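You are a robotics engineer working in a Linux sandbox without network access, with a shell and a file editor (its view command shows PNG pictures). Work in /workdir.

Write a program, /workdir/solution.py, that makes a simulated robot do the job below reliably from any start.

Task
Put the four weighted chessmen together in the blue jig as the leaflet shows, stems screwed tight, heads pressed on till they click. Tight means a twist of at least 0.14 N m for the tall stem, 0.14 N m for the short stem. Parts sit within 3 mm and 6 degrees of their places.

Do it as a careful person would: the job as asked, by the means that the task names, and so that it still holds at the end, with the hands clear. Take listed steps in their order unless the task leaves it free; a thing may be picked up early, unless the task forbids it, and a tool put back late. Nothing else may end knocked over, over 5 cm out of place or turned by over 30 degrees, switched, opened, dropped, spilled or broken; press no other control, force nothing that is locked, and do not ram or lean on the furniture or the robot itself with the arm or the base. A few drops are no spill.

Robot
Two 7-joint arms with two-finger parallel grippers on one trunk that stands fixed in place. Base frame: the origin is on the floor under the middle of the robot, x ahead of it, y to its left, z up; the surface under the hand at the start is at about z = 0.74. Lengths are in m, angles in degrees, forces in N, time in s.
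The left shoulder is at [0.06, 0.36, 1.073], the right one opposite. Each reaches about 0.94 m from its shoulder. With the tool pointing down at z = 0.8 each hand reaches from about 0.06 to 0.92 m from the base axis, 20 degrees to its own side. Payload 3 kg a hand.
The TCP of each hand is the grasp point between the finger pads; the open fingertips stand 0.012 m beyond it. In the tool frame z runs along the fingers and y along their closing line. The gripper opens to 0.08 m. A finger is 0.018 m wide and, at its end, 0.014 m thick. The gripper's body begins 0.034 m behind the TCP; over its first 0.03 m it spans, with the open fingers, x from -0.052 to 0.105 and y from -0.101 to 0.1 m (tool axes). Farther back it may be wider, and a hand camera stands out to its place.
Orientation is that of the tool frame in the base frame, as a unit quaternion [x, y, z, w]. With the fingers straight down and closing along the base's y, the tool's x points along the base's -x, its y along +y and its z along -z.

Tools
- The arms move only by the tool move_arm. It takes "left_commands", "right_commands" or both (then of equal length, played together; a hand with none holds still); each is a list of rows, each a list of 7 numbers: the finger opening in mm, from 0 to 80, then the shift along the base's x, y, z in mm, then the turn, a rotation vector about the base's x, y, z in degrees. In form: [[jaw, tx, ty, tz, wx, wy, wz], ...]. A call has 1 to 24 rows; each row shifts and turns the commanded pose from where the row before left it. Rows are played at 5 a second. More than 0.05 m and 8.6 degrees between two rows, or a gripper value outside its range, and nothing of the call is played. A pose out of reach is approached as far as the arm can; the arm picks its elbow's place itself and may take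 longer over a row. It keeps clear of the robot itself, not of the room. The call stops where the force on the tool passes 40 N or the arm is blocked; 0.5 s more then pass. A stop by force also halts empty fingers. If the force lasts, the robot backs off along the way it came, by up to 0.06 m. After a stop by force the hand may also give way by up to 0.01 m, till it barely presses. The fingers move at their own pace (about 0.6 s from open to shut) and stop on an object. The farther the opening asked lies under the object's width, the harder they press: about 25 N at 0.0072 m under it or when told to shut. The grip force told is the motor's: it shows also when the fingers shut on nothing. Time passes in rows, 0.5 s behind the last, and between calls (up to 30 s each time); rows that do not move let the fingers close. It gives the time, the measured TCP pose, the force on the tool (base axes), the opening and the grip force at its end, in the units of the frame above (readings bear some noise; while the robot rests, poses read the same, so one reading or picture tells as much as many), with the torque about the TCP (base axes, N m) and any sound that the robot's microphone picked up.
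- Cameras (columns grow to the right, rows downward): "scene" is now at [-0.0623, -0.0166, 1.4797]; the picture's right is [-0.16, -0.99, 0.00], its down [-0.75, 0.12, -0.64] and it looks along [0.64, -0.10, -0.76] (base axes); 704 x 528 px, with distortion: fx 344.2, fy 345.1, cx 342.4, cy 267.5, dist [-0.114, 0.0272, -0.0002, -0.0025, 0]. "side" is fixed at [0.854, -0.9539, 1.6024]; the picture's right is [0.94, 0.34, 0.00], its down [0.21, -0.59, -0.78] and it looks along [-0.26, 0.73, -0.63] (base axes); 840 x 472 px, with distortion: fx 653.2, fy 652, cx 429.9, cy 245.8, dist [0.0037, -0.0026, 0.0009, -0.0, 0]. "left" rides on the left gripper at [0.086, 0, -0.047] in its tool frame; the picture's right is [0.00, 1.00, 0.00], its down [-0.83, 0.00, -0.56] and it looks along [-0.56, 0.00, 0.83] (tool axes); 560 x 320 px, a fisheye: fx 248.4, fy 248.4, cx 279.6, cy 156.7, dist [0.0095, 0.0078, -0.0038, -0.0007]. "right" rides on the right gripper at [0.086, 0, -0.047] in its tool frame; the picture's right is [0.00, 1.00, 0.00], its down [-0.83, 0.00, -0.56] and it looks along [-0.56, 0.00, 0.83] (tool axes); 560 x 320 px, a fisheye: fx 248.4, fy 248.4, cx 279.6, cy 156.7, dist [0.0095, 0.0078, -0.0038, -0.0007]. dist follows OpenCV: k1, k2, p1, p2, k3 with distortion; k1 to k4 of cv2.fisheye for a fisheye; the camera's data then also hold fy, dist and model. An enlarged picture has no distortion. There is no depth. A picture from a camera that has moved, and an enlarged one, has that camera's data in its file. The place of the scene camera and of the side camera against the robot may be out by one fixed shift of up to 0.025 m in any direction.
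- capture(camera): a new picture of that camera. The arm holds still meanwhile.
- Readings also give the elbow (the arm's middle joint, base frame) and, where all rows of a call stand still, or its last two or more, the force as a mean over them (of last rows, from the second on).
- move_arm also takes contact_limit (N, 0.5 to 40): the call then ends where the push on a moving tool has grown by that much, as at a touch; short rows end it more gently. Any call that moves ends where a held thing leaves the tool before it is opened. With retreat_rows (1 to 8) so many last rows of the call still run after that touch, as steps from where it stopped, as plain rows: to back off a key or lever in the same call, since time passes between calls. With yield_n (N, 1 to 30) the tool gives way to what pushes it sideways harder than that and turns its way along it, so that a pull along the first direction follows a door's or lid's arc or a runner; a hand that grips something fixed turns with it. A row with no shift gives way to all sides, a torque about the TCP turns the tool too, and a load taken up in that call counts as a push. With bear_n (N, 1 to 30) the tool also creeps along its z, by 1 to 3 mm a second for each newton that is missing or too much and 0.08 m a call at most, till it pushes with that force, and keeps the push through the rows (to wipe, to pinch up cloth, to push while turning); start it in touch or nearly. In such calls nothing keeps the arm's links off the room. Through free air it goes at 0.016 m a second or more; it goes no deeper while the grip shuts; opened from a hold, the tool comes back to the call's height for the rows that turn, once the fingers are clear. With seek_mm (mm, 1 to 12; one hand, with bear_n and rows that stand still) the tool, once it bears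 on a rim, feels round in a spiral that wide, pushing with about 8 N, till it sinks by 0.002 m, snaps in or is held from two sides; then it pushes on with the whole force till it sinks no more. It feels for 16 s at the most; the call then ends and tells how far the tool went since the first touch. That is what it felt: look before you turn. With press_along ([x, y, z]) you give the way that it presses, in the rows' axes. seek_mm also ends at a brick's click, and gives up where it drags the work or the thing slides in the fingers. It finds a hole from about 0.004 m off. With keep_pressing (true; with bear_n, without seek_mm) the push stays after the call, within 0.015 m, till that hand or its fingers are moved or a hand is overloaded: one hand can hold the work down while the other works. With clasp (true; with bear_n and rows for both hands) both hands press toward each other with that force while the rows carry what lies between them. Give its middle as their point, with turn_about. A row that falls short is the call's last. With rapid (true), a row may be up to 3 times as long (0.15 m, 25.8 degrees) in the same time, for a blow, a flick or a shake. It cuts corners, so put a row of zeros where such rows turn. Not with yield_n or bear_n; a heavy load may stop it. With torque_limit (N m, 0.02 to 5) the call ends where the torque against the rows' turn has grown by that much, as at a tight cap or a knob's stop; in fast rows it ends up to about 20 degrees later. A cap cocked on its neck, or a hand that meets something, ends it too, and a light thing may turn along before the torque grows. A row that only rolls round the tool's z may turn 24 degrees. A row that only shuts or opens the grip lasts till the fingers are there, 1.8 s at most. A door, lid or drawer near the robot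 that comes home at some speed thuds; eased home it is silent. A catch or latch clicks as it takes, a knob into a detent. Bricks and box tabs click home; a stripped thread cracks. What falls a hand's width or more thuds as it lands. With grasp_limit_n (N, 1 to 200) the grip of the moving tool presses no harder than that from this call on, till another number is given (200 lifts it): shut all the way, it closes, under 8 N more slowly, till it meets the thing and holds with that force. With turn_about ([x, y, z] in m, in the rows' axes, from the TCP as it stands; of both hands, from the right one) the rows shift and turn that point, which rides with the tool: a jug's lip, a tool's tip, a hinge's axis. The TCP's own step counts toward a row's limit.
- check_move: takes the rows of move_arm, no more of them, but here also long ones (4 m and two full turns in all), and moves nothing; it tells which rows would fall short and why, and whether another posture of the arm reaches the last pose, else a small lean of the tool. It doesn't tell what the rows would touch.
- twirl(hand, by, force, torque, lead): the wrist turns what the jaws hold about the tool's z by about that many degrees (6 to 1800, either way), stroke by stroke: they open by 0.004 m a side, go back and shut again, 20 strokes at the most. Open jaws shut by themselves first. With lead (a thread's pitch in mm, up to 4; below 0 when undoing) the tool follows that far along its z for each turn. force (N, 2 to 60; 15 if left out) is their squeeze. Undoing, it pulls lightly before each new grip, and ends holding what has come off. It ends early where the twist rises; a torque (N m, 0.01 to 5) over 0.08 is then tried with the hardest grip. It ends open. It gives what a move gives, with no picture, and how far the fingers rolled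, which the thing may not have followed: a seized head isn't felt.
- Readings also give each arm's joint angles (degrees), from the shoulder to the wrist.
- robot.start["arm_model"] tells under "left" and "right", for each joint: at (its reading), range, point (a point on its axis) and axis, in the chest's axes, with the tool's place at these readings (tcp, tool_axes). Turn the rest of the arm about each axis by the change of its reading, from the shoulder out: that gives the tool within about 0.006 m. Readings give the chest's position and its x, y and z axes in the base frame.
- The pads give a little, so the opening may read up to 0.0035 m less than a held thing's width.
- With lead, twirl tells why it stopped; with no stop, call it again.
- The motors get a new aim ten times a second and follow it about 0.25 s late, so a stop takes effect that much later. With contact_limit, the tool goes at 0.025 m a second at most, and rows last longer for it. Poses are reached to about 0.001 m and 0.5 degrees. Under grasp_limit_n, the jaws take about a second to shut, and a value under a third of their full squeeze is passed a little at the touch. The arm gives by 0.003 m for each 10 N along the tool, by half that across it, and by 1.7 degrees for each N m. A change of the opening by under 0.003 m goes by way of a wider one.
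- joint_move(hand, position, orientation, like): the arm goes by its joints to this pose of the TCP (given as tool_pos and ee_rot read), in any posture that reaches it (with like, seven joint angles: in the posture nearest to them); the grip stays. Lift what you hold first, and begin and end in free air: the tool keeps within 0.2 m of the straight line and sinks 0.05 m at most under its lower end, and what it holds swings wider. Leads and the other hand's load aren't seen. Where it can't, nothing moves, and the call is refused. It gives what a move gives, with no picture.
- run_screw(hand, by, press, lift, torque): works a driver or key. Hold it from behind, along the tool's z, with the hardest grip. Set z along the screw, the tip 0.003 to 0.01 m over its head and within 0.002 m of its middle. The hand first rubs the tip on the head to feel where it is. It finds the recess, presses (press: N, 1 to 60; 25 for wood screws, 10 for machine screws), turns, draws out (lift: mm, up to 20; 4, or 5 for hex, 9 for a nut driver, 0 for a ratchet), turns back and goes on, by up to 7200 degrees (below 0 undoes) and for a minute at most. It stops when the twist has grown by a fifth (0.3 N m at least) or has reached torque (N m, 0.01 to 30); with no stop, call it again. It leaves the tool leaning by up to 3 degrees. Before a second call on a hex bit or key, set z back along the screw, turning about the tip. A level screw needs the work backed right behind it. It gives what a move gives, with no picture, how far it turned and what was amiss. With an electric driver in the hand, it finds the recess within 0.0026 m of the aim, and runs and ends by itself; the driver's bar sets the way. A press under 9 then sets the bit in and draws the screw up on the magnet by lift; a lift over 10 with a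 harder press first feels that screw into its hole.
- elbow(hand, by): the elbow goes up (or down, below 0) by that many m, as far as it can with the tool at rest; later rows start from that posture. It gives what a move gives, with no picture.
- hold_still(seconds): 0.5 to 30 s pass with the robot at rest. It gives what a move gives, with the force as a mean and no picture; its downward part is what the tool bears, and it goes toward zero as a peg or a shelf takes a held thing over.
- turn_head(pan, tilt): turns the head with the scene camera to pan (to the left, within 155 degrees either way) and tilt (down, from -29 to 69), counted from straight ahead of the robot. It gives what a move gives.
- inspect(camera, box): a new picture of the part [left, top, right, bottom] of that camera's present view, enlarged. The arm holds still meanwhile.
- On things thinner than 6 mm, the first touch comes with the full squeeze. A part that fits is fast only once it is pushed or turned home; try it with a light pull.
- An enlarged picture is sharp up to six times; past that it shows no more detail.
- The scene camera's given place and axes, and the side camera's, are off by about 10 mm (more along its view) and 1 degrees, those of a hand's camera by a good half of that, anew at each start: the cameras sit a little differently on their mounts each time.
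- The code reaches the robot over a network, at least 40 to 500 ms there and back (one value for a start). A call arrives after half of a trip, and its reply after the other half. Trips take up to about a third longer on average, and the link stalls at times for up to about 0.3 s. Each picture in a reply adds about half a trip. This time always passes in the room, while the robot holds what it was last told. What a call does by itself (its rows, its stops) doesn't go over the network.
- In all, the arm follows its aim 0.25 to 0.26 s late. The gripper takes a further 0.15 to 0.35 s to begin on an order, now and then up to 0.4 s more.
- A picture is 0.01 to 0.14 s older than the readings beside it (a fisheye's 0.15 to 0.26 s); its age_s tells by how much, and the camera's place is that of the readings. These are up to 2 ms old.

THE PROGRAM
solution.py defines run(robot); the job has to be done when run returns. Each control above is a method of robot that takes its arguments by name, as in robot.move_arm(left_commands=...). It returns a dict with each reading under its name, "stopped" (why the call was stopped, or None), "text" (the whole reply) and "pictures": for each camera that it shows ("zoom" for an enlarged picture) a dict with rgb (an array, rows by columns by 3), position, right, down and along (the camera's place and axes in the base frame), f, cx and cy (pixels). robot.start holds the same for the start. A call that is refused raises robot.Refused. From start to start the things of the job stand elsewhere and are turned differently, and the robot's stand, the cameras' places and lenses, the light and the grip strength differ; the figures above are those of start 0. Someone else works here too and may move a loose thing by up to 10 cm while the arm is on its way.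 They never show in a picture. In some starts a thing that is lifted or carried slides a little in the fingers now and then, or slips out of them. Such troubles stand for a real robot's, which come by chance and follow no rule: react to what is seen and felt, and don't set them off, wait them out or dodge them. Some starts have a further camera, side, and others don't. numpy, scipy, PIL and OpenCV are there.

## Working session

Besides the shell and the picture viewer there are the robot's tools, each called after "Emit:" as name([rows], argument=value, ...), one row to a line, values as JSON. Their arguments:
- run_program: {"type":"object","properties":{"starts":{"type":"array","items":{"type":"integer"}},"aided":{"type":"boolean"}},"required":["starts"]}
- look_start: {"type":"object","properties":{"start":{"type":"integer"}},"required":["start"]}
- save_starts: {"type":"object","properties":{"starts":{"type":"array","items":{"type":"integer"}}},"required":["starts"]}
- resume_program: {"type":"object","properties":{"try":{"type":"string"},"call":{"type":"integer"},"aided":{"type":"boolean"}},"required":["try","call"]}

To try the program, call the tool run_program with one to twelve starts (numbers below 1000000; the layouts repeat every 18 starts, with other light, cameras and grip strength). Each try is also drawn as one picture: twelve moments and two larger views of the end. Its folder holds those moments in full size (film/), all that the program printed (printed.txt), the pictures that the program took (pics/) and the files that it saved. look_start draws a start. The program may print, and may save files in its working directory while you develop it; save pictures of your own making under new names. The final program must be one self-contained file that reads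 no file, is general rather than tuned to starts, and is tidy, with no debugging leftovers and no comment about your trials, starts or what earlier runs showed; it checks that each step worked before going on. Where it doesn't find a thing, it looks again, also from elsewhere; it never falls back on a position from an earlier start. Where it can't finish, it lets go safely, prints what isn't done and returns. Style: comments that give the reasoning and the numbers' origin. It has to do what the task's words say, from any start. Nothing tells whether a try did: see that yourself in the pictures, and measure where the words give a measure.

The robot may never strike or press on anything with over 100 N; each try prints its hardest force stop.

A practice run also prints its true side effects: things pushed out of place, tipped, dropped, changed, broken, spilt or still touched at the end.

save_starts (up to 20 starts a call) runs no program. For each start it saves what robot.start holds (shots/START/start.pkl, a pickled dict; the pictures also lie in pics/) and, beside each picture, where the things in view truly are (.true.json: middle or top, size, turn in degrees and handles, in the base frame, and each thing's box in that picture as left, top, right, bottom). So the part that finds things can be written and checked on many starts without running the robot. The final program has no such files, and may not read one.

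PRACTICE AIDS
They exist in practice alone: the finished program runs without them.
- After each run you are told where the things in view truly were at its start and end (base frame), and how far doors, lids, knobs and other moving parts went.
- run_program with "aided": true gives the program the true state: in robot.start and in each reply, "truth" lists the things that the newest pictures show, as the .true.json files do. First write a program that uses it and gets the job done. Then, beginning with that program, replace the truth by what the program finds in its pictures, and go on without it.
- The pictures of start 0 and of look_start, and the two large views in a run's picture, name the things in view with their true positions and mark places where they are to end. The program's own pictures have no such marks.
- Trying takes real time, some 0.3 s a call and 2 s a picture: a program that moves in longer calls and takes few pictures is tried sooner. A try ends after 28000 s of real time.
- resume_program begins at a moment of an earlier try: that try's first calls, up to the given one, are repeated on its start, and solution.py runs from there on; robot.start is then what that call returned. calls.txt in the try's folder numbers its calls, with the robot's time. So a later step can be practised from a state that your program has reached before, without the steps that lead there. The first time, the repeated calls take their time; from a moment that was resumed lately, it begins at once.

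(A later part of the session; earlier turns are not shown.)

```bash
cd /workdir; cat dev/src/27_table.py dev/src/30_arm.py dev/src/35_room.py
```

```text
class Table:
    """What is known of the table: the jig, the rack, the loose and the seated parts, and the furniture."""

    def __init__(self, jig):
        self.jig, self.rack, self.loose, self.unknown = jig, None, [], []
        self.seated = {name: [] for name in CHESSMEN}
        self.built_over = np.zeros(GRID.shape[:2], np.uint8)
        self.furniture = np.zeros((0, 3))

    @property
    def level(self):
        return self.jig.at[2]

    def tone(self, name, stage):
        return 'steel' if CHESSMEN[name][2][stage].role == 'weight' else CHESSMEN[name][1]

    def home(self, name, stage):
        """A part as it sits in the finished chessman. The stem's hollow covers the weight and meets the foot."""
        along, _, kinds = CHESSMEN[name]
        height = POCKET_FLOOR + (0, 14, 14, 14 + kinds[2].height - 9)[stage]
        return Thing(kinds[stage], self.tone(name, stage), self.jig.place([along, 0, height]), self.jig.axes)

    def unseated(self):
        return [(kinds[stage], self.tone(name, stage)) for name, (_, _, kinds) in CHESSMEN.items()
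                for stage in range(len(self.seated[name]), 4)]

    def missing(self):
        wanted = self.unseated()
        for thing in self.loose:
            if (thing.kind, thing.tone) in wanted:
                wanted.remove((thing.kind, thing.tone))
        return wanted

    def floor_at(self, spots):
        """The height that a part would rest on at each of these places."""
        spots = np.c_[np.atleast_2d(spots)[:, :2], np.zeros(len(np.atleast_2d(spots)))]
        height = np.zeros(len(spots))
        if self.rack:
            height[(abs(self.rack.local(spots)[:, :2]) < RACK_PLATE.max(0)[:2]).all(1)] = RACK_PLATE[:, 2].max()
        local = self.jig.local(spots)[:, :2]
        height[((local > JIG.corners.min(0)[:2]) & (local < JIG.corners.max(0)[:2])).all(1)] = JIG.height
        for name, (along, _, kinds) in CHESSMEN.items():
            inside = np.hypot(local[:, 0] - along, local[:, 1]) < kinds[0].grip_width / 2
            height[inside] = POCKET_FLOOR + (14 if self.seated[name] else 0)
        return self.level + height

    def map_furniture(self, views, overview):
        """Whatever is far wider than a part is furniture: the leaflet, the spools and the table's edges."""
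        taken = cv2.morphologyEx(not_bare(views, self.jig, 0), cv2.MORPH_CLOSE, disc(8))
        wide = cv2.morphologyEx(taken, cv2.MORPH_OPEN, disc(76))
        wide = cv2.morphologyEx(taken & cv2.dilate(wide, disc(40)), cv2.MORPH_OPEN, disc(32))
        behind = np.maximum.accumulate(wide * (GRID[..., 0] > self.jig.at[0] + 100), axis=0)
        self.built_over = wide | behind
        # The leaflet leans back by 25 to 30 degrees and is 290 high; the spools rise straight to 75.
        height = np.minimum(np.cumsum(behind, axis=0) * CELL / math.tan(math.radians(22)) + 5, 290) * behind
        on_table = GRID + UP * self.level
        paper = ((overview.sample('warmth', on_table) < 0.35 * overview.wood[0])
                 & (overview.sample('black', on_table) > 0.8 * overview.wood[1])).astype(np.uint8)
        paper = cv2.dilate(cv2.morphologyEx(paper, cv2.MORPH_OPEN, disc(12)), disc(50))
        height = cv2.dilate(np.maximum(height, 75 * behind * (1 - paper)), np.ones((1, 13)))
        lower = cv2.erode(height, np.ones((5, 5)))
        self.furniture = np.vstack([on_table[::2, ::2][((height >= z) & (lower < z + 6))[::2, ::2]] + UP * z
                                    for z in range(2, 285, 6)])

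    def find_rack(self, views, taken):
        # Of what stands free on the table, only the rack is this long.
        bar = cv2.morphologyEx(taken, cv2.MORPH_OPEN, disc(24))
        count, labels, stats, _ = cv2.connectedComponentsWithStats(bar)
        found = []
        for label in range(1, count):
            spots = GRID[labels == label][::3, :2]
            seeing = best_views(views, np.r_[spots.mean(0), self.level])
            if stats[label, 2:4].max() * CELL > 150 and seeing:
                guess = max((best_place(RACK, ['steel'], axes, self.level, spots, seeing)[0]
                             for axes in RACK.upright_axes()), key=lambda thing: thing.score)
                found.append(fit(guess, seeing, [5, 5, 0.1, 0.01, 0.01, 5]))
        self.rack = max((rack for rack in found if rack.score > 0.35), key=lambda rack: rack.score, default=self.rack)

    def take_stock(self, views, least=0.5):
        """Looks for the missing parts in these views, and notes the patches that no known part explains."""
        taken = (not_bare(views, self.jig, 9) | not_bare(views, self.jig, 20)) & ~cv2.dilate(self.built_over, disc(14))
        taken = cv2.morphologyEx(taken, cv2.MORPH_CLOSE, disc(12)) & REACHED
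        self.find_rack(views, taken)

        def unexplained():
            skin = np.vstack([thing.skin for thing in self.parts()] + [np.zeros((1, 3))])
            cells = taken.copy()
            cells[taken > 0] = cKDTree(skin[:, :2]).query(GRID[taken > 0][:, :2])[0] > 5
            return cv2.morphologyEx(cells, cv2.MORPH_OPEN, disc(6))

        def accept(found, least):
            for thing in sorted(found, key=lambda thing: -thing.score):
                if (thing.score > least and (thing.kind, thing.tone) in self.missing()
                        and not any(thing.overlaps(other) for other in self.parts())):
                    self.loose.append(thing)

        # True parts score 0.6 to 0.85, wrong shapes laid on them less than 0.5.
        upright = search(self.missing(), unexplained(), views, self.floor_at)
        accept(upright, 0.58)
        fallen = search(self.missing(), unexplained(), views, self.floor_at, fallen=True)
        accept(upright + fallen, least)
        left_over = cv2.morphologyEx(unexplained(), cv2.MORPH_OPEN, disc(16))
        self.unknown = sorted(patches(left_over), key=len, reverse=True) if self.missing() else []
        return upright, fallen  # DEV

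    def parts(self):
        return self.loose + [thing for stack in self.seated.values() for thing in stack]

    def obstacles(self, without=()):
        # A patch that isn't explained may be a part as high as a tall stem.
        unknown = [np.c_[patch, np.full(len(patch), self.level + TALL_STEM.height)] for patch in self.unknown]
        things = [thing.skin for thing in (self.jig, self.rack, *self.parts()) if thing and thing not in without]
        return np.vstack(things + unknown + [self.jig.place(JIG_TABS), self.furniture])


# ---------------------------------------------------------------------------------------------------------
# Moving. The fingers' closing line always stays level, so a pose is five numbers: x, y, z, yaw and lean.

class Trouble(Exception):
    """A step did not go as planned; the job looks again and tries anew."""


class Arm:
    """One arm's kinematics, readings and plain moves."""

    def __init__(self, robot, side):
        self.robot, self.side, self.jaw = robot, side, 80.0
        start = robot.start
        model = start['arm_model'][side]
        chest, origin = np.array(start['chest axes']).T, np.array(start['chest position']) * 1000
        self.zero, self.limits = np.array(model['at']), np.array(model['range'])
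        self.pivots = np.array(model['point']) * 1000 @ chest.T + origin
        self.hinges = np.array(model['axis']) @ chest.T
        self.tip = chest @ model['tcp'] * 1000 + origin, chest @ np.array(model['tool_axes']).T
        self.shoulder = self.pivots[0]
        # The arms are mirror images: the last joint counts the yaw one way on the left, the other on the right.
        self.roll_sign = -np.sign(self.hinges[6] @ self.tip[1][:, 2])
        self.read(start)

    def forward(self, joints):
        """TCP, tool axes and the Jacobian (per radian) at these joint angles."""
        spin, shift, hinges, pivots = np.eye(3), np.zeros(3), [], []
        for hinge, pivot, angle in zip(self.hinges, self.pivots, joints - self.zero):
            hinges.append(spin @ hinge)
            pivots.append(spin @ pivot + shift)
            spin = spin @ turn(hinge * angle)
            shift = pivots[-1] - spin @ pivot
        tcp = spin @ self.tip[0] + shift
        return tcp, spin @ self.tip[1], np.hstack([np.cross(hinges, tcp - np.array(pivots)), hinges]).T

    def wrist(self, pose):
        """The wrist's middle: 207 behind the TCP and 88 beside the tool's axis, toward the shoulder."""
        along = tool_axes(*pose[3:])[:, 2]
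        behind = pose[:3] - 207 * along
        inward = unit((self.shoulder - behind) * [1, 1, 0])
        return behind + 88 * unit(inward - along * (inward @ along))

    def middle_yaw(self, tcp):
        """The tool's yaw at that place with the last joint in the middle of its range."""
        return bearing(tcp - self.shoulder) + self.roll_sign * self.limits[6].mean()

    def unwound(self, pose):
        """The same pose with the one count of its yaw that lies within the last joint's range."""
        middle = self.middle_yaw(pose[:3])
        return np.r_[pose[:3], middle + wrap(pose[3] - middle), pose[4]]

    def posture(self, pose, bend=46.0, spare_roll=25.0):
        """Joint angles for a pose with the elbow straight up (third joint at zero), or None.

        The arm is at full stretch with the elbow at 27 degrees; `bend` keeps it short of that. The last
        joint keeps some of its range in hand, since rows let the arm drift out of this posture."""
        if length(self.wrist(pose) - self.shoulder) > 735:
            return None
        heading, axes = bearing(pose[:3] - self.shoulder), tool_axes(*pose[3:])
        joints = np.array([heading * self.hinges[0, 2], 25, 0, 100, 0, 70, wrap(pose[3] - heading) * self.roll_sign])
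        free, scale = [0, 1, 3, 4, 5, 6], np.array([300, 300, 300, 1, 1, 1])
        for _ in range(25):
            at, axes_at, jacobian = self.forward(joints)
            error = np.r_[pose[:3] - at, np.radians(turn_between(axes_at, axes))] / scale
            if length(error) < 2e-3:
                break
            j = jacobian[:, free] / scale[:, None]
            step = np.degrees(np.linalg.solve(j.T @ j + 1e-4 * np.eye(6), j.T @ error))
            joints[free] += step * min(1.0, 25 / abs(step).max())
        else:
            return None
        middle = self.limits[6].mean()
        joints[6] = middle + wrap(joints[6] - middle)
        spare = np.minimum(joints - self.limits[:, 0], self.limits[:, 1] - joints)
        return joints if spare[:6].min() > 8 and spare[6] > spare_roll and joints[3] > bend else None

    def clockwise_range(self):
        """How far the last joint can still turn the tool clockwise, seen from above."""
        return abs(self.limits[6, int(self.roll_sign < 0)] - self.joints[6])

    def read(self, reply):
        def reading(name):
            return np.array(reply[f'{self.side}_{name}'])
        self.stopped, self.text = reply.get('stopped'), reply.get('text', '')
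        self.at, self.axes = reading('tool_pos') * 1000, Rotation.from_quat(reading('ee_rot')).as_matrix()
        self.joints, self.opening = reading('joint angles'), float(reading('opening')) * 1000
        self.force, self.torque = reading('wrist_force'), reading('wrist_torque')
        expected = bearing(self.at - self.shoulder) + self.roll_sign * self.joints[6]
        self.pose = np.r_[self.at, expected + wrap(yaw_of(self.axes) - expected), lean_of(self.axes[2])]
        dev_reply(self, reply)  # DEV

    def play(self, rows, **options):
        """Plays rows of (shift, turn); returns why they were stopped, or None."""
        for i in range(0, len(rows), 24):
            batch = [[float(v) for v in (self.jaw, *row)] for row in rows[i:i + 24]]
            self.read(self.robot.move_arm(**{f'{self.side}_commands': batch}, **options))
            if self.stopped:
                break
        return self.stopped

    def follow(self, poses, step=40.0, **options):
        """Moves through free air by straight legs; to be stopped there or to fall short is trouble."""
        rows, at, axes = [], self.at, self.axes
        for pose in poses:
            to, to_axes = pose[:3], tool_axes(*pose[3:])
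            shift, spin = to - at, turn_between(axes, to_axes)
            count = max(1, math.ceil(length(shift) / step), math.ceil(length(spin) / 8.5))
            rows += [np.r_[shift, spin] / count] * count
            at, axes = to, to_axes
        if self.play(rows, **options):
            raise Trouble(f'the {self.side} hand was stopped: {self.stopped}')
        if length(self.at - at) > 12 or length(turn_between(self.axes, axes)) > 4:
            raise Trouble(f'the {self.side} hand fell short of its pose')

    def go_to_height(self, z, step=40.0, **options):
        self.follow([np.r_[self.at[:2], z, self.pose[3:]]], step, **options)

    def settle(self, pose, point=np.zeros(3)):
        """Brings a point of the tool to within 0.4 mm of where it is at that pose.

        The joints stick and slip by about 0.6 mm, so each round takes up only 70 % of the error."""
        axes = tool_axes(*pose[3:])
        for _ in range(6):
            spin, shift = turn_between(self.axes, axes), pose[:3] + (axes - self.axes) @ point - self.at
            if length(spin) < 0.6 and length(shift[:2]) < 0.4 and abs(shift[2]) < 1.0:
                return
            spin *= 0.7 * (length(spin) > 0.3)
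            if self.play([np.r_[0.7 * (shift - (turn(spin) - np.eye(3)) @ self.axes @ point), spin]]):
                raise Trouble(f'the {self.side} hand was stopped: {self.stopped}')

    def rest(self, seconds=0.5):
        self.read(self.robot.hold_still(seconds=seconds))

    def set_jaw(self, opening):
        self.jaw = min(80.0, opening)
        self.play([np.zeros(6)])


@functools.lru_cache
def hand_boxes(opening):
    """The hand as boxes (low corner, high corner) in the tool frame, measured in pictures of it.

    The fingertips reach 1.5 farther here than they do, and the bulky parts 4, which keeps them off things."""
    half = opening / 2
    finger = np.array([[(-9, half, -8), (9, half + 15, 13)], [(-11, half, -17), (11, half + 21, -8)],
                       [(-11, half, -35), (11, half + 27, -17)]])
    body, plug = [(-31, -102, -110), (31, 102, -31)], [(-52, -17, -82), (0, 17, -40)]
    camera, flange = [(0, -20, -82), (112, 20, -43)], [(-95, -48, -160), (95, 48, -104)]
    return np.vstack([finger, np.sort(finger * [1, -1, 1], axis=1), [body, plug, camera, flange]])


WRIST_BOX = np.array([[(-75, -75, -75), (75, 75, 75)]])


class Room:
    """The tops of everything on the table, for finding how low the hand may go."""

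    def __init__(self, table, without=()):
        points = table.obstacles(without)
        points = points[np.argsort(-points[:, 2])]
        self.tops = points[np.unique(np.rint(points[:, :2] / 3), axis=0, return_index=True)[1]]
        self.tree, self.level = cKDTree(self.tops[:, :2]), table.level

    def lift_for(self, origin, axes, boxes, margin):
        """How far these boxes, widened by the margin, have to rise to be above everything (below 0: may sink)."""
        middle, half = boxes.mean(1), np.ptp(boxes, axis=1) / 2
        lift = self.level - origin[2] - (middle @ axes[2] - half @ abs(axes[2])).min()
        half = half + [margin, margin, 0]
        span = (abs(middle @ axes[:2].T) + half @ abs(axes[:2].T)).max(0)
        near = self.tops[self.tree.query_ball_point(origin[:2], length(span))]
        # As the boxes rise, each point passes through them on a straight line; it's clear once it has left.
        sink = np.where(abs(axes[2]) < 1e-6, 1e-6, axes[2])
        passing, stay = ((near - origin) @ axes - middle[:, None]) / sink, (half / abs(sink))[:, None]
        enter, leave = (passing - stay).max(-1), (passing + stay).min(-1)
        return leave[enter < leave].max(initial=lift)

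    def lift_needed(self, arm, pose, opening, margin, held=None):
        axes = tool_axes(*pose[3:])
        lift = max(self.lift_for(pose[:3], axes, hand_boxes(round(opening)), margin),
                   self.lift_for(arm.wrist(pose), np.eye(3), WRIST_BOX, margin))
        if held:
            part = held.from_frame(pose[:3], axes)
            lift = max(lift, self.lift_for(part.at, part.axes, part.kind.box, margin))
        return lift

    def pose_cost(self, arm, pose, opening):
        """What it costs, counted in mm of travel, to work at this pose; infinite where it can't be done.

        Near neighbours cost most; then come a stretched arm, a lean and a last joint near its end."""
        joints = arm.posture(pose, bend=36)
        if joints is None:
            return math.inf
        cost = (40 * max(0, 48 - joints[3]) + 2 * max(0, 80 - joints[3]) + 6 * abs(pose[4])
                + max(0, abs(joints[6] - arm.limits[6].mean()) - 90))
        for margin, crowding in ((3.5, math.inf), (6, 400), (9, 150), (14, 50)):
            if self.lift_needed(arm, pose, opening, margin) > 0:
                return cost + crowding
        return cost


class Hand(Arm):
    """An arm with its camera, moving among the things on the table."""

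    def __init__(self, robot, side, cameras):
        super().__init__(robot, side)
        self.cameras, self.parked = cameras, False
        self.held = None  # the part in the fingers, in the tool's frame

    def part(self):
        return self.held.from_frame(self.at, self.axes)

    def park(self):
        """Up and out to the side, where the head's camera sees past it; this also resets the arm's posture."""
        if not self.parked:
            pose = np.array([380, math.copysign(480, self.shoulder[1]), 1130, 0, 0])
            # The swing may sink by 50, and the highest thing on the table stands 290 above it.
            inward = self.at[:2] - self.shoulder[:2]
            inward *= min(1.0, 620 / length(inward))
            self.go_to_height(max(self.at[2], 900))
            self.follow([np.r_[self.shoulder[:2] + inward, max(self.at[2], 1000), self.pose[3], 0]])
            self.read(self.robot.joint_move(
                hand=self.side, position=(pose[:3] / 1000).tolist(), like=self.posture(pose).tolist(),
                orientation=Rotation.from_matrix(tool_axes(0)).as_quat().tolist()))
            self.parked = True

    def routes(self, goal):
        """The ways to a pose: straight, bowed to either side, or turning the tool where the arm is at ease."""
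        start, goal = self.pose, self.unwound(goal)
        across = np.r_[about_z(90)[:2, :2] @ unit((goal - start)[:2]), 0, 0, 0]
        yield [start, goal]
        for bow in (60, -60, 130, -130) if self.held else ():
            yield [start, (2 * start + goal) / 3 + bow * across, (start + 2 * goal) / 3 + bow * across, goal]
        at_ease = self.shoulder[:2] + 560 * unit(((start + goal)[:3] / 2 - self.shoulder)[:2])
        middle = np.r_[at_ease, min(start[2], goal[2]), (start[3] + goal[3]) / 2, 0]
        yield [start, np.r_[middle[:3], start[3:]], middle, np.r_[middle[:3], goal[3:]], goal]

    def path_over(self, room, corners):
        """One pose for each row along these corners, each high enough to pass; None if the arm can't follow."""
        stride, margin, gap = (20, 18, 10) if self.held else (36, 28, 22)
        path = np.vstack([np.linspace(a, b, 1 + math.ceil(max(length((b - a)[:3]) / stride, length((b - a)[3:]) / 8)))
                          for a, b in zip(corners, corners[1:])])
        path = path[np.r_[True, abs(np.diff(path, axis=0)).max(1) > 1e-6]]
        opening = self.opening if self.held else max(self.opening, self.jaw)
        lowest = np.array([pose[2] + room.lift_needed(self, pose, opening, margin, self.held) + gap for pose in path])
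        # The arm cuts corners, so it climbs a row early and comes down a row late, by 25 a row.
        rows_apart = abs(np.subtract.outer(*[np.arange(len(path))] * 2))
        lowest = (lowest - 25 * np.maximum(rows_apart - 1, 0)).max(1)
        # A part is carried low, so that it does not fall far if it slips.
        path[:, 2] = lowest if self.held else np.maximum(lowest, path[:, 2])
        path[-1, 2] = max(path[-1, 2], corners[-1][2])
        followed = all(self.posture(pose, bend=33, spare_roll=10) is not None for pose in path[:1:-2])
        return path if followed else None

    def travel(self, room, goal):
        """Goes to the pose, or to as near above it as the things around allow."""
        paths = (path for path in (self.path_over(room, corners) for corners in self.routes(goal)) if path is not None)
        if self.held:
            path = min(paths, key=lambda p: (p[:, 2] - room.level + 30).sum(), default=None)
        else:
            path = next(paths, None)
        if path is None:
            raise Trouble(f'the {self.side} hand has no way to {goal.round()}')
        self.parked = False
        if path[0, 2] > self.at[2] + 2:
            self.go_to_height(path[0, 2], 15 if self.held else 30)
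        if len(path) > 1 or path[0, 2] < self.at[2] - 2:
            self.follow(path[min(1, len(path) - 1):], 45)

    def descend(self, pose, point=np.zeros(3)):
        """Lines up over the pose and sinks to it, ready to stop at a touch."""
        self.settle(np.r_[pose[:2], self.at[2], pose[3:]], point)
        if self.at[2] > pose[2] + 3:
            self.go_to_height(pose[2] + 1.5, 5, contact_limit=6)
        self.settle(pose, point)

    def touch_down(self, depth):
        """Sinks slowly by that much or till the held part bears on something."""
        count = math.ceil(depth / 2)
        self.play([np.r_[0, 0, -depth / count, 0, 0, 0]] * count, contact_limit=4)
        self.check_grip()

    def check_grip(self):
        if self.opening < 8:
            raise Trouble(f'the {self.held} has slipped out of the fingers')

    def let_go(self, opening):
        self.set_jaw(opening)
        self.held = None
        if self.opening < self.jaw - 2:
            self.rest()

    def viewpoint(self, target, yaw, lean, distance):
        """The pose from which the camera looks straight at the target from that far."""
        return np.r_[target - tool_axes(yaw, lean) @ (CAMERA_PLACE + distance * CAMERA_ALONG), yaw, lean]

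    def look(self, thing=None):
        """The camera's whole picture and, for a thing, an enlarged one. Pictures lag, so the arm rests first."""
        self.rest()
        whole = self.cameras.capture(self.side)
        if thing is None:
            return whole
        reach = max(thing.kind.radius, thing.kind.height / 2) + 14
        return whole, self.cameras.enlarge(whole, thing.place(UP * thing.kind.height / 2) + block(*[(-reach, reach)] * 3) / 1.3)
```

```bash
cd /workdir; cat dev/src/40_plan.py dev/src/50_job.py
```

```text
# ---------------------------------------------------------------------------------------------------------
# Planning: which hand takes a part, how, and where it puts it.

class Grip:
    """A way to take a part: the tool's pose, the part as it will lie in the tool, and the fingers' openings."""

    def __init__(self, hand, part, yaw, lean):
        kind, axes, skin = part.kind, tool_axes(yaw, lean), part.skin
        tcp = part.place(UP * kind.band) - axes[:, 2] * (kind.grip_at - kind.band)
        # The pads reach 11.5 beyond the TCP and 9 to each side; they stay 2.5 over what the part rests on.
        tips = tcp[2] + 11.5 * axes[2, 2] - 9 * abs(axes[2, 0])
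        rise = max(0.0, skin[:, 2].min() + 2.5 - tips)
        tcp[2] += rise
        x, y, z = ((skin - tcp) @ axes).T
        self.width = 2 * abs(y[(abs(x) < 9) & (z > -8) & (z < 11.5)]).max(initial=0)
        self.opening = min(80.0, 2 * abs(y[skin[:, 2] > tips + rise - 1]).max() + 15)
        self.hand, self.pose, self.held = hand, np.r_[tcp, yaw, lean], part.in_frame(tcp, axes)
        self.cost = math.inf


def is_upright(part):
    """Up to about 25 degrees a part either falls back on its underside or leans on something."""
    return part.tilt < 25


def grips(room, hand, part, lean):
    """The grips at that lean that the hand can take, the cheapest first."""
    if 25 <= part.tilt < 160:
        yaws = bearing(part.axes[:, 2]) + np.array([0, 180])
    else:
        yaws = part.yaw + np.arange(0, 360, 60 if part.kind.role == 'foot' else 15)
    found = [Grip(hand, part, yaw, lean) for yaw in yaws]
    for grip in found:
        if grip.width > 10:
            grip.cost = room.pose_cost(hand, grip.pose, grip.opening) + 40 * hand.parked
    return sorted((grip for grip in found if grip.cost < math.inf), key=lambda grip: grip.cost)


def best_placing(room, grip, target, at_home):
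    """The cost and the tool's pose for putting the gripped part at the target. On the table the part may be
    turned as suits the arm; at home in the jig only as far as it looks the same."""
    hand, held = grip.hand, grip.held
    lean = lean_of(held.axes[:, 2])
    if is_upright(target):
        yaw = target.yaw - bearing(tool_axes(0, lean) @ held.axes[:, 0])
        ways = [(yaw + spin, lean) for spin in range(0, 360, at_home and held.kind.period or 15)]
    else:
        yaw = bearing(target.axes[:, 2])
        ways = [(yaw, wrap(lean - target.tilt)), (yaw + 180, wrap(lean + target.tilt))]
    best = math.inf, None
    for yaw, lean in ways:
        pose = hand.unwound(np.r_[target.centre - tool_axes(yaw, lean) @ held.centre, yaw, lean])
        cost = 0.4 * abs(pose[3] - hand.unwound(grip.pose)[3])
        if at_home and held.kind.role == 'stem':
            # The first clockwise turn of the screw is made with this same grip.
            cost += 3 * max(0, hand.middle_yaw(pose[:3]) + 10 - pose[3])
        if cost < best[0] and abs(lean) < 80:
            if not at_home:
                # Where the hand would touch the table first, the part may be let go up to 6 above it.
                drop = max(0.0, room.lift_needed(hand, pose, grip.opening, 14) + 0.01)
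                pose[2] += drop
                cost += 40 * drop if drop < 6 else math.inf
            if cost < best[0]:
                best = min(best, (cost + room.pose_cost(hand, pose, grip.opening), pose), key=lambda way: way[0])
    return best


class Planner:
    """Plans one move of a part at a time: home to the jig if it can, else to a better place on the table."""

    def __init__(self, table, hands):
        self.table, self.hands = table, hands

    def next_move(self, part, home):
        """The part to move now, its grip and its target. That may be another part which is in the way."""
        room = Room(self.table, without=[part])
        in_the_way = [other for other in self.table.loose
                      if other is not part and np.hypot(*(other.skin - home.at)[:, :2].T).min() < home.kind.radius + 3]
        if in_the_way:
            return self.out_of_the_way(in_the_way[0], home.at)
        able = self.able_hands(room, home)
        if not able:
            return self.out_of_the_way(self.blocker(part, home.at, lambda room: self.able_hands(room, home)), home.at)
        if part.tilt < 6:
            moves = [(grip.cost + best_placing(room, grip, home, True)[0], grip)
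                     for hand in able for grip in grips(room, hand, part, 0)[:8]]
            cost, grip = min(moves, key=lambda move: move[0], default=(math.inf, None))
            if cost < 700:
                return part, grip, home
        move = self.to_table(room, part, able, home.at)
        if move:
            return move
        return self.out_of_the_way(self.blocker(part, part.at, lambda room: self.to_table(room, part, able, home.at)),
                                   part.at)

    def able_hands(self, room, home):
        """The hands that can put the part home straight from above, with ease if there are such."""
        costs = [best_placing(room, Grip(hand, home, home.yaw, 0), home, True)[0] for hand in self.hands]
        return [hand for hand, cost in zip(self.hands, costs) if cost < min(costs) + 250]

    def blocker(self, part, place, possible):
        """The loose part near that place without which the move would be possible, else the nearest one."""
        others = sorted((other for other in self.table.loose if other is not part and length(other.at - place) < 220),
                        key=lambda other: length(other.at - place) - other.kind.height)
        if not others:
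            raise Trouble(f'no hand can bring the {part} to its place')
        return next((other for other in others[:4] if possible(Room(self.table, without=[part, other]))), others[0])

    def out_of_the_way(self, part, place):
        move = self.to_table(Room(self.table, without=[part]), part, self.hands, part.at, clear_of=place)
        if not move:
            raise Trouble(f'the {part} is in the way and cannot be taken')
        return move

    def free_spots(self, room, part, next_hands, toward, clear_of):
        """Bare places on the table that one of the next hands reaches with ease, the handiest first."""
        bare = cv2.dilate(self.table.built_over, disc(160)) == 0
        spots = (GRID + UP * self.table.level)[::12, ::12][bare[::12, ::12]]
        reach = np.array([np.hypot(*(spots - hand.shoulder)[:, :2].T) for hand in next_hands])
        gap = room.tree.query(spots[:, :2])[0] - part.kind.radius
        # Parts lie from 340 ahead and within 520 to either side, so the table's edges are farther out.
        good = ((reach > 500) & (reach < 720)).any(0) & (gap > 30) & (spots[:, 0] > 400) & (abs(spots[:, 1]) < 480)
        if clear_of is not None:
            good &= np.linalg.norm(spots - clear_of, axis=1) > 160
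        cost = (np.linalg.norm(spots - part.at, axis=1) + np.linalg.norm(spots - toward, axis=1)
                - 4 * np.minimum(gap, 100))
        chosen = []
        for spot in spots[good][np.argsort(cost[good])]:
            if len(chosen) < 6 and all(length(spot - other) > 70 for other in chosen):
                chosen.append(spot)
        return chosen

    def to_table(self, room, part, next_hands, toward, clear_of=None):
        """A move to a free spot, where the part stands upright. A fallen part that can't be stood up at once is
        laid there with its top toward the arm, which suits the next move."""
        kind = part.kind
        spots = self.free_spots(room, part, next_hands, toward, clear_of)
        leans = (0, 8, -8, 16, -16, 22, -22, 26, -26, 32, -32, 40, -40, 46, -46)
        by_lean = functools.cache(lambda lean: [grip for hand in self.hands for grip in grips(room, hand, part, lean)[:3]])
        for standing in (True, False)[:2 - is_upright(part)]:
            best = math.inf, None
            for lean in leans:
                for grip in by_lean(lean) if 6 * abs(lean) < best[0] else ():
                    for rank, spot in enumerate(spots):
                        axes = np.eye(3) if standing else about_z(bearing(grip.hand.shoulder - spot)) @ kind.fallen_axes()[0]
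                        target = part.moved(spot - UP * (kind.corners @ axes[2]).min(), axes)
                        cost = grip.cost + 40 * rank
                        if cost < best[0]:
                            cost += best_placing(room, grip, target, False)[0]
                        if cost < best[0]:
                            best = cost, (part, grip, target)
            if best[1]:
                return best[1]
        return None


# ---------------------------------------------------------------------------------------------------------
# The job

TABLE_HEIGHT = 740.0  # as the task gives it; the calibration refines it

# By role: how high above its home a part's underside may first meet what is below it (the pocket's rim, the
# stud's top, the peg's top), and how high it rests before it is fastened (the thread's and the snap's start).
FIRST_MEETS = {'foot': 5, 'weight': 20, 'stem': 12, 'head': 8}
RESTS_AT = {'foot': 0, 'weight': 0, 'stem': 6, 'head': 4.5}


class Job:
    def __init__(self, robot):
        self.robot, self.cameras, self.table = robot, Cameras(robot), None
        self.hands = [Hand(robot, side, self.cameras) for side in ('left', 'right')]
        self.close_views = []

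    # ----- looking round

    def use(self, hand):
        """Only one hand is over the table at a time."""
        for other in self.hands:
            if other is not hand:
                other.park()

    def look_from_head(self):
        """The whole table from the head, and eight enlarged tiles of it."""
        self.use(None)
        for pan, tilt in ((0, 42), (20, 48), (-20, 48)):
            self.robot.turn_head(pan=pan, tilt=tilt)
            self.robot.hold_still(seconds=0.5)
            overview = self.cameras.capture('scene')
            jig = self.table.jig if self.table else spot_jig(overview, TABLE_HEIGHT)
            if jig:
                tiles = [block((x, x + 340), (y, y + 300), (TABLE_HEIGHT, TABLE_HEIGHT + 40))
                         for x in (300, 620) for y in (-600, -300, 0, 300)]
                return jig, overview, [self.cameras.enlarge(overview, tile) for tile in tiles]
        raise Trouble('the blue jig is not in sight')

    def look_from(self, hand, poses):
        """Pictures from poses that are all well above the parts."""
        self.use(hand)
        views = []
        for pose in poses:
            if hand.posture(pose) is not None:
                hand.parked = False
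                hand.follow(np.linspace(hand.pose, hand.unwound(pose), 6)[1:])
                views.append(hand.look())
        return views

    def sweep_poses(self, hand):
        """Four views that cover the hand's half of the table from 300 above it."""
        side = np.sign(hand.shoulder[1])
        return [np.array([x, side * y, 1050, 0, lean])
                for x, y, lean in ((640, 130, -15), (680, 380, -5), (420, 400, -10), (420, 130, -10))]

    def calibration_poses(self, hand, jig):
        """Views of the jig with the wrist turned all ways, from about as near as the parts will be looked at."""
        target = jig.place([math.copysign(45, hand.shoulder[1]), 0, JIG.height])
        middle, heading = hand.middle_yaw(target), bearing(target - hand.shoulder)
        level = [hand.viewpoint(target, middle + spin, 0, 190 + 50 * (i % 2))
                 for i, spin in enumerate(np.linspace(-130, 130, 7) * hand.roll_sign)]
        return [hand.viewpoint(target, heading, -25, 260)] + level + [hand.viewpoint(target, heading, 15, 290)]

    def survey(self):
        """Finds all loose parts anew; the first time also the jig, the furniture and the cameras' true places."""
        jig, overview, tiles = self.look_from_head()
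        sweeps, of_jig = [], []
        for hand in self.hands:
            sweeps += self.look_from(hand, self.sweep_poses(hand))
            if not self.table:
                of_jig += self.look_from(hand, self.calibration_poses(hand, jig))
        views = tiles + sweeps
        if not self.table:
            jig = calibrate(jig, views + of_jig, self.cameras.mounts)
            note('jig', jig.at, jig.yaw, jig.score, self.cameras.mounts)  # DEV
            if jig.score < 0.5:
                raise Trouble('the cameras do not agree on the jig')
            for view in [overview] + views + of_jig:
                view.correct(self.cameras.mounts[view.camera])
            self.table = Table(jig)
            self.table.map_furniture(views, overview)
        self.table.loose, views, self.close_views = [], views + self.close_views, []
        self.table.take_stock(views)
        for spin, least in ((0, 0.5), (70, 0.42), (-70, 0.35)):
            note('stock', [f'{t} {t.at.round()} {t.tilt:.0f} {t.score:.2f}' for t in self.table.loose], 'missing', [(k.name, t) for k, t in self.table.missing()], [p.mean(0).round() for p in self.table.unknown])  # DEV
            if not self.table.unknown:
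                break
            for patch in self.table.unknown[:6]:
                views += self.look_closer(np.r_[patch.mean(0), self.table.level + 15], spin)
            self.table.take_stock(views, least)

    def look_closer(self, spot, spin):
        """A near view of a spot, from the side that is turned by `spin` from the nearer arm's own."""
        hand = min(self.hands, key=lambda hand: length(spot - hand.shoulder))
        for lean, distance in ((0, 200), (15, 240), (25, 320), (-15, 240)):
            pose = hand.viewpoint(spot, bearing(spot - hand.shoulder) + spin, lean, distance)
            if hand.posture(pose) is not None:
                self.use(hand)
                hand.travel(Room(self.table), pose)
                return [self.cameras.enlarge(hand.look(), spot + block((-55, 55), (-55, 55), (-15, 40)))]
        return []

    def check_unmoved(self, view, busy_with=None):
        for part in self.table.loose:
            if part is not busy_with and has_gone(part, view):
                raise Trouble(f'the {part} is no longer where it was')

    def look_at(self, hand, thing, pose):
        """Looks at a thing from 75 back along the tool from the pose that grips it, clear of the fingers."""
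        self.use(hand)
        pose = np.r_[pose[:3] - 75 * tool_axes(*pose[3:])[:, 2], pose[3:]]
        hand.travel(Room(self.table), pose)
        whole, close = hand.look(thing)
        self.close_views = [close]
        self.check_unmoved(whole, thing)
        return close

    # ----- taking and putting down

    def locate(self, part, grip):
        """Fits the part in a close picture, right before it is taken."""
        grip.hand.jaw = grip.opening
        view = self.look_at(grip.hand, part, grip.pose)
        tip = 0.2 if part.tilt < 6 else 5
        spin = 10 if part.kind.period or not is_upright(part) else 0.1
        if part.tilt < 3:
            # One picture tells the distance poorly; what the part stands on tells it well.
            part = part.moved(np.r_[part.at[:2], self.table.floor_at(part.at)[0]], about_z(part.yaw))
        found = fit(part, [view], [4, 4, 0.1 if part.tilt < 3 else 0.5, tip, tip, spin], (6, 3, 1.5, 1))
        dev_fit('locate', part, found, view)  # DEV
        if found.score < 0.4 or not tone_fits(found, [view]):
            raise Trouble(f'the {part} is not where it was seen')
        return found

    def grasp(self, part, grip):
        hand = grip.hand
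        hand.jaw = grip.opening
        hand.travel(Room(self.table), grip.pose)
        hand.descend(grip.pose)
        self.close_views = []
        before = part.in_frame(hand.at, hand.axes)
        hand.set_jaw(0)
        note('gripped', str(part), 'width', grip.width, 'opening', hand.opening)  # DEV
        # The pads give by up to 3.5, and a hexagon taken by its corners may settle on its flats.
        if not min(grip.width, part.kind.grip_width) - 5 < hand.opening < grip.width + 3:
            hand.set_jaw(grip.opening)
            raise Trouble(f'the fingers did not find the {part}')
        # Closing, the fingers have pushed the part into their middle.
        hand.held = before.moved(before.at - [0, before.place(UP * part.kind.band)[1], 0])

    def look_in_hand(self, hand):
        """Corrects the part's pose in the fingers, in which it may slide and swing, but not shift sideways."""
        expected = hand.part()
        view = hand.look(expected)[1]
        found = fit(expected, [view], [3, 0.2, 3, 0.3, 5, 0.3], (4, 2, 1, 1), hand.axes)
        dev_fit('in hand', expected, found, view, hand)  # DEV
        hand.check_grip()

    def carry(self, grip, target, at_home):
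        """Carries the held part to just above the target; returns the pose that puts it there."""
        hand, room = grip.hand, Room(self.table)
        grip.held = hand.held
        pose = best_placing(room, grip, target, at_home)[1]
        if pose is None:
            raise Trouble(f'there is no room to put the {target} down')
        hand.travel(room, pose)
        hand.check_grip()
        self.look_in_hand(hand)
        return pose

    def set_down(self, grip, target):
        hand = grip.hand
        pose = self.carry(grip, target, False)
        hand.descend(pose + [0, 0, 6, 0, 0])
        hand.touch_down(hand.at[2] - pose[2] + min(2.5, -Room(self.table).lift_needed(hand, pose, grip.opening, 0)))
        part = hand.part()
        hand.let_go(grip.opening)
        self.table.loose.append(part.moved(part.at - UP * (part.skin[:, 2].min() - self.table.level)))
        hand.go_to_height(hand.at[2] + 30, 10)

    def fetch(self, home):
        """Takes a part for that home, after whatever moves on the table are needed; returns the grip."""
        planner = Planner(self.table, self.hands)
        for _ in range(7):
            alike = [part for part in self.table.loose if part.kind is home.kind and part.tone == home.tone]
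            if not alike:
                raise Trouble(f'no {home} is to be seen')
            self.check_unmoved(self.cameras.capture('scene'))
            part, grip, target = planner.next_move(min(alike, key=lambda part: length(part.at - home.at)), home)
            note('move', str(part), part.at, grip.hand.side, grip.pose, 'cost', grip.cost, 'to', target.at, target.tilt)  # DEV
            found = self.locate(part, grip)
            self.table.loose[self.table.loose.index(part)] = found
            exact = min(grips(Room(self.table, without=[found]), grip.hand, found, grip.pose[4]),
                        key=lambda other: other.cost + 8 * abs(wrap(other.pose[3] - grip.pose[3])), default=None)
            if exact and length(found.centre - part.centre) < 5:
                self.grasp(found, exact)
                self.table.loose.remove(found)
                if target is home:
                    return exact
                self.set_down(exact, target)
        raise Trouble(f'the {home} could not be brought within reach')

    # ----- putting together

    def insert(self, grip, home):
        """Lowers the held part into its place, feeling round for it where it lands on an edge."""
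        hand, role = grip.hand, home.kind.role
        pose = self.carry(grip, home, True)
        hand.descend(pose + [0, 0, FIRST_MEETS[role] + 4, 0, 0], hand.held.at)
        hand.touch_down(self.height_over(hand, home) - RESTS_AT[role] + 3)
        note('touched at', self.height_over(hand, home), (hand.part().at - home.at)[:2])  # DEV
        if self.height_over(hand, home) > RESTS_AT[role] + 2.2:
            hand.play([np.zeros(6)] * 2, bear_n=6, seek_mm=3)
            hand.check_grip()
            note('sought to', self.height_over(hand, home), (hand.part().at - home.at)[:2])  # DEV
        if self.height_over(hand, home) > RESTS_AT[role] + 2.2:
            raise Trouble(f'the {home} does not go into its place')

    @staticmethod
    def height_over(hand, home):
        return hand.part().at[2] - home.at[2]

    def screw_tight(self, hand, home):
        hand.held = None
        hand.play([np.r_[0, 0, 0, 0, 0, -12]] * int(min(10, (hand.clockwise_range() - 15) / 12)), bear_n=4)
        for _ in range(4):
            hand.read(self.robot.twirl(hand=hand.side, by=720, lead=2, torque=0.17))
            if 'twist' in hand.text:
                break
        hand.set_jaw(38)
        collar = np.r_[home.at + UP * (home.kind.height - 8), hand.middle_yaw(home.at) + 40, 0]
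        hand.go_to_height(collar[2])
        hand.follow(np.linspace(hand.pose, collar, 3)[1:])
        hand.settle(collar)
        hand.set_jaw(0)
        hand.play([np.zeros(6)] * 5)
        for _ in range(8):
            hand.play([np.r_[0, 0, 0, 0, 0, -1]] + [np.zeros(6)] * 4)
        hand.set_jaw(38)

    def press_on(self, hand, home):
        hand.play([np.zeros(6)] * 10, bear_n=15)
        note('pressed to', self.height_over(hand, home))  # DEV

    def install(self, name, stage):
        home = self.table.home(name, stage)
        grip = self.fetch(home)
        hand = grip.hand
        self.insert(grip, home)
        if home.kind.role == 'stem':
            self.screw_tight(hand, home)
        elif home.kind.role == 'head':
            self.press_on(hand, home)
        hand.let_go(grip.opening)
        self.table.seated[name].append(home)
        hand.go_to_height(hand.at[2] + 30, 10)
        view = self.look_at(hand, home, Grip(hand, home, hand.pose[3], 0).pose)
        found = fit(home, [view], [0.7, 0.7, 4, 1, 1, 10 if home.kind.period else 0.1], (5, 2.5, 1.2, 1))
        dev_fit('placed', home, found, view)  # DEV
        self.close_views = []

    def recover(self):
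        """Puts down whatever a hand still holds, and gets both hands clear."""
        for hand in self.hands:
            if hand.held and hand.opening > 8:
                part, room = hand.part(), Room(self.table)
                grip = Grip(hand, part, *hand.pose[3:])
                for spot in Planner(self.table, self.hands).free_spots(room, part, [hand], part.at, None)[:1]:
                    self.set_down(grip, part.moved(spot, np.eye(3)))
            if not hand.parked:
                hand.let_go(max(hand.opening + 12, 40))
                hand.go_to_height(max(hand.at[2], 930), 20)

    def work(self):
        self.survey()
        for stage in range(4):
            for name in CHESSMEN:
                for _ in range(5):
                    try:
                        if len(self.table.seated[name]) == stage:
                            self.install(name, stage)
                        break
                    except Trouble as trouble:
                        print(name, stage, trouble)
                        note('TROUBLE', name, stage, trouble)  # DEV
                        self.recover()
                        self.survey()
                else:
                    raise Trouble('giving up')
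        self.use(None)


def run(robot):
    dev_start(robot)  # DEV
    try:  # DEV
        Job(robot).work()
    except Exception:  # DEV
        dev_crash()  # DEV
    dev_end()  # DEV
```

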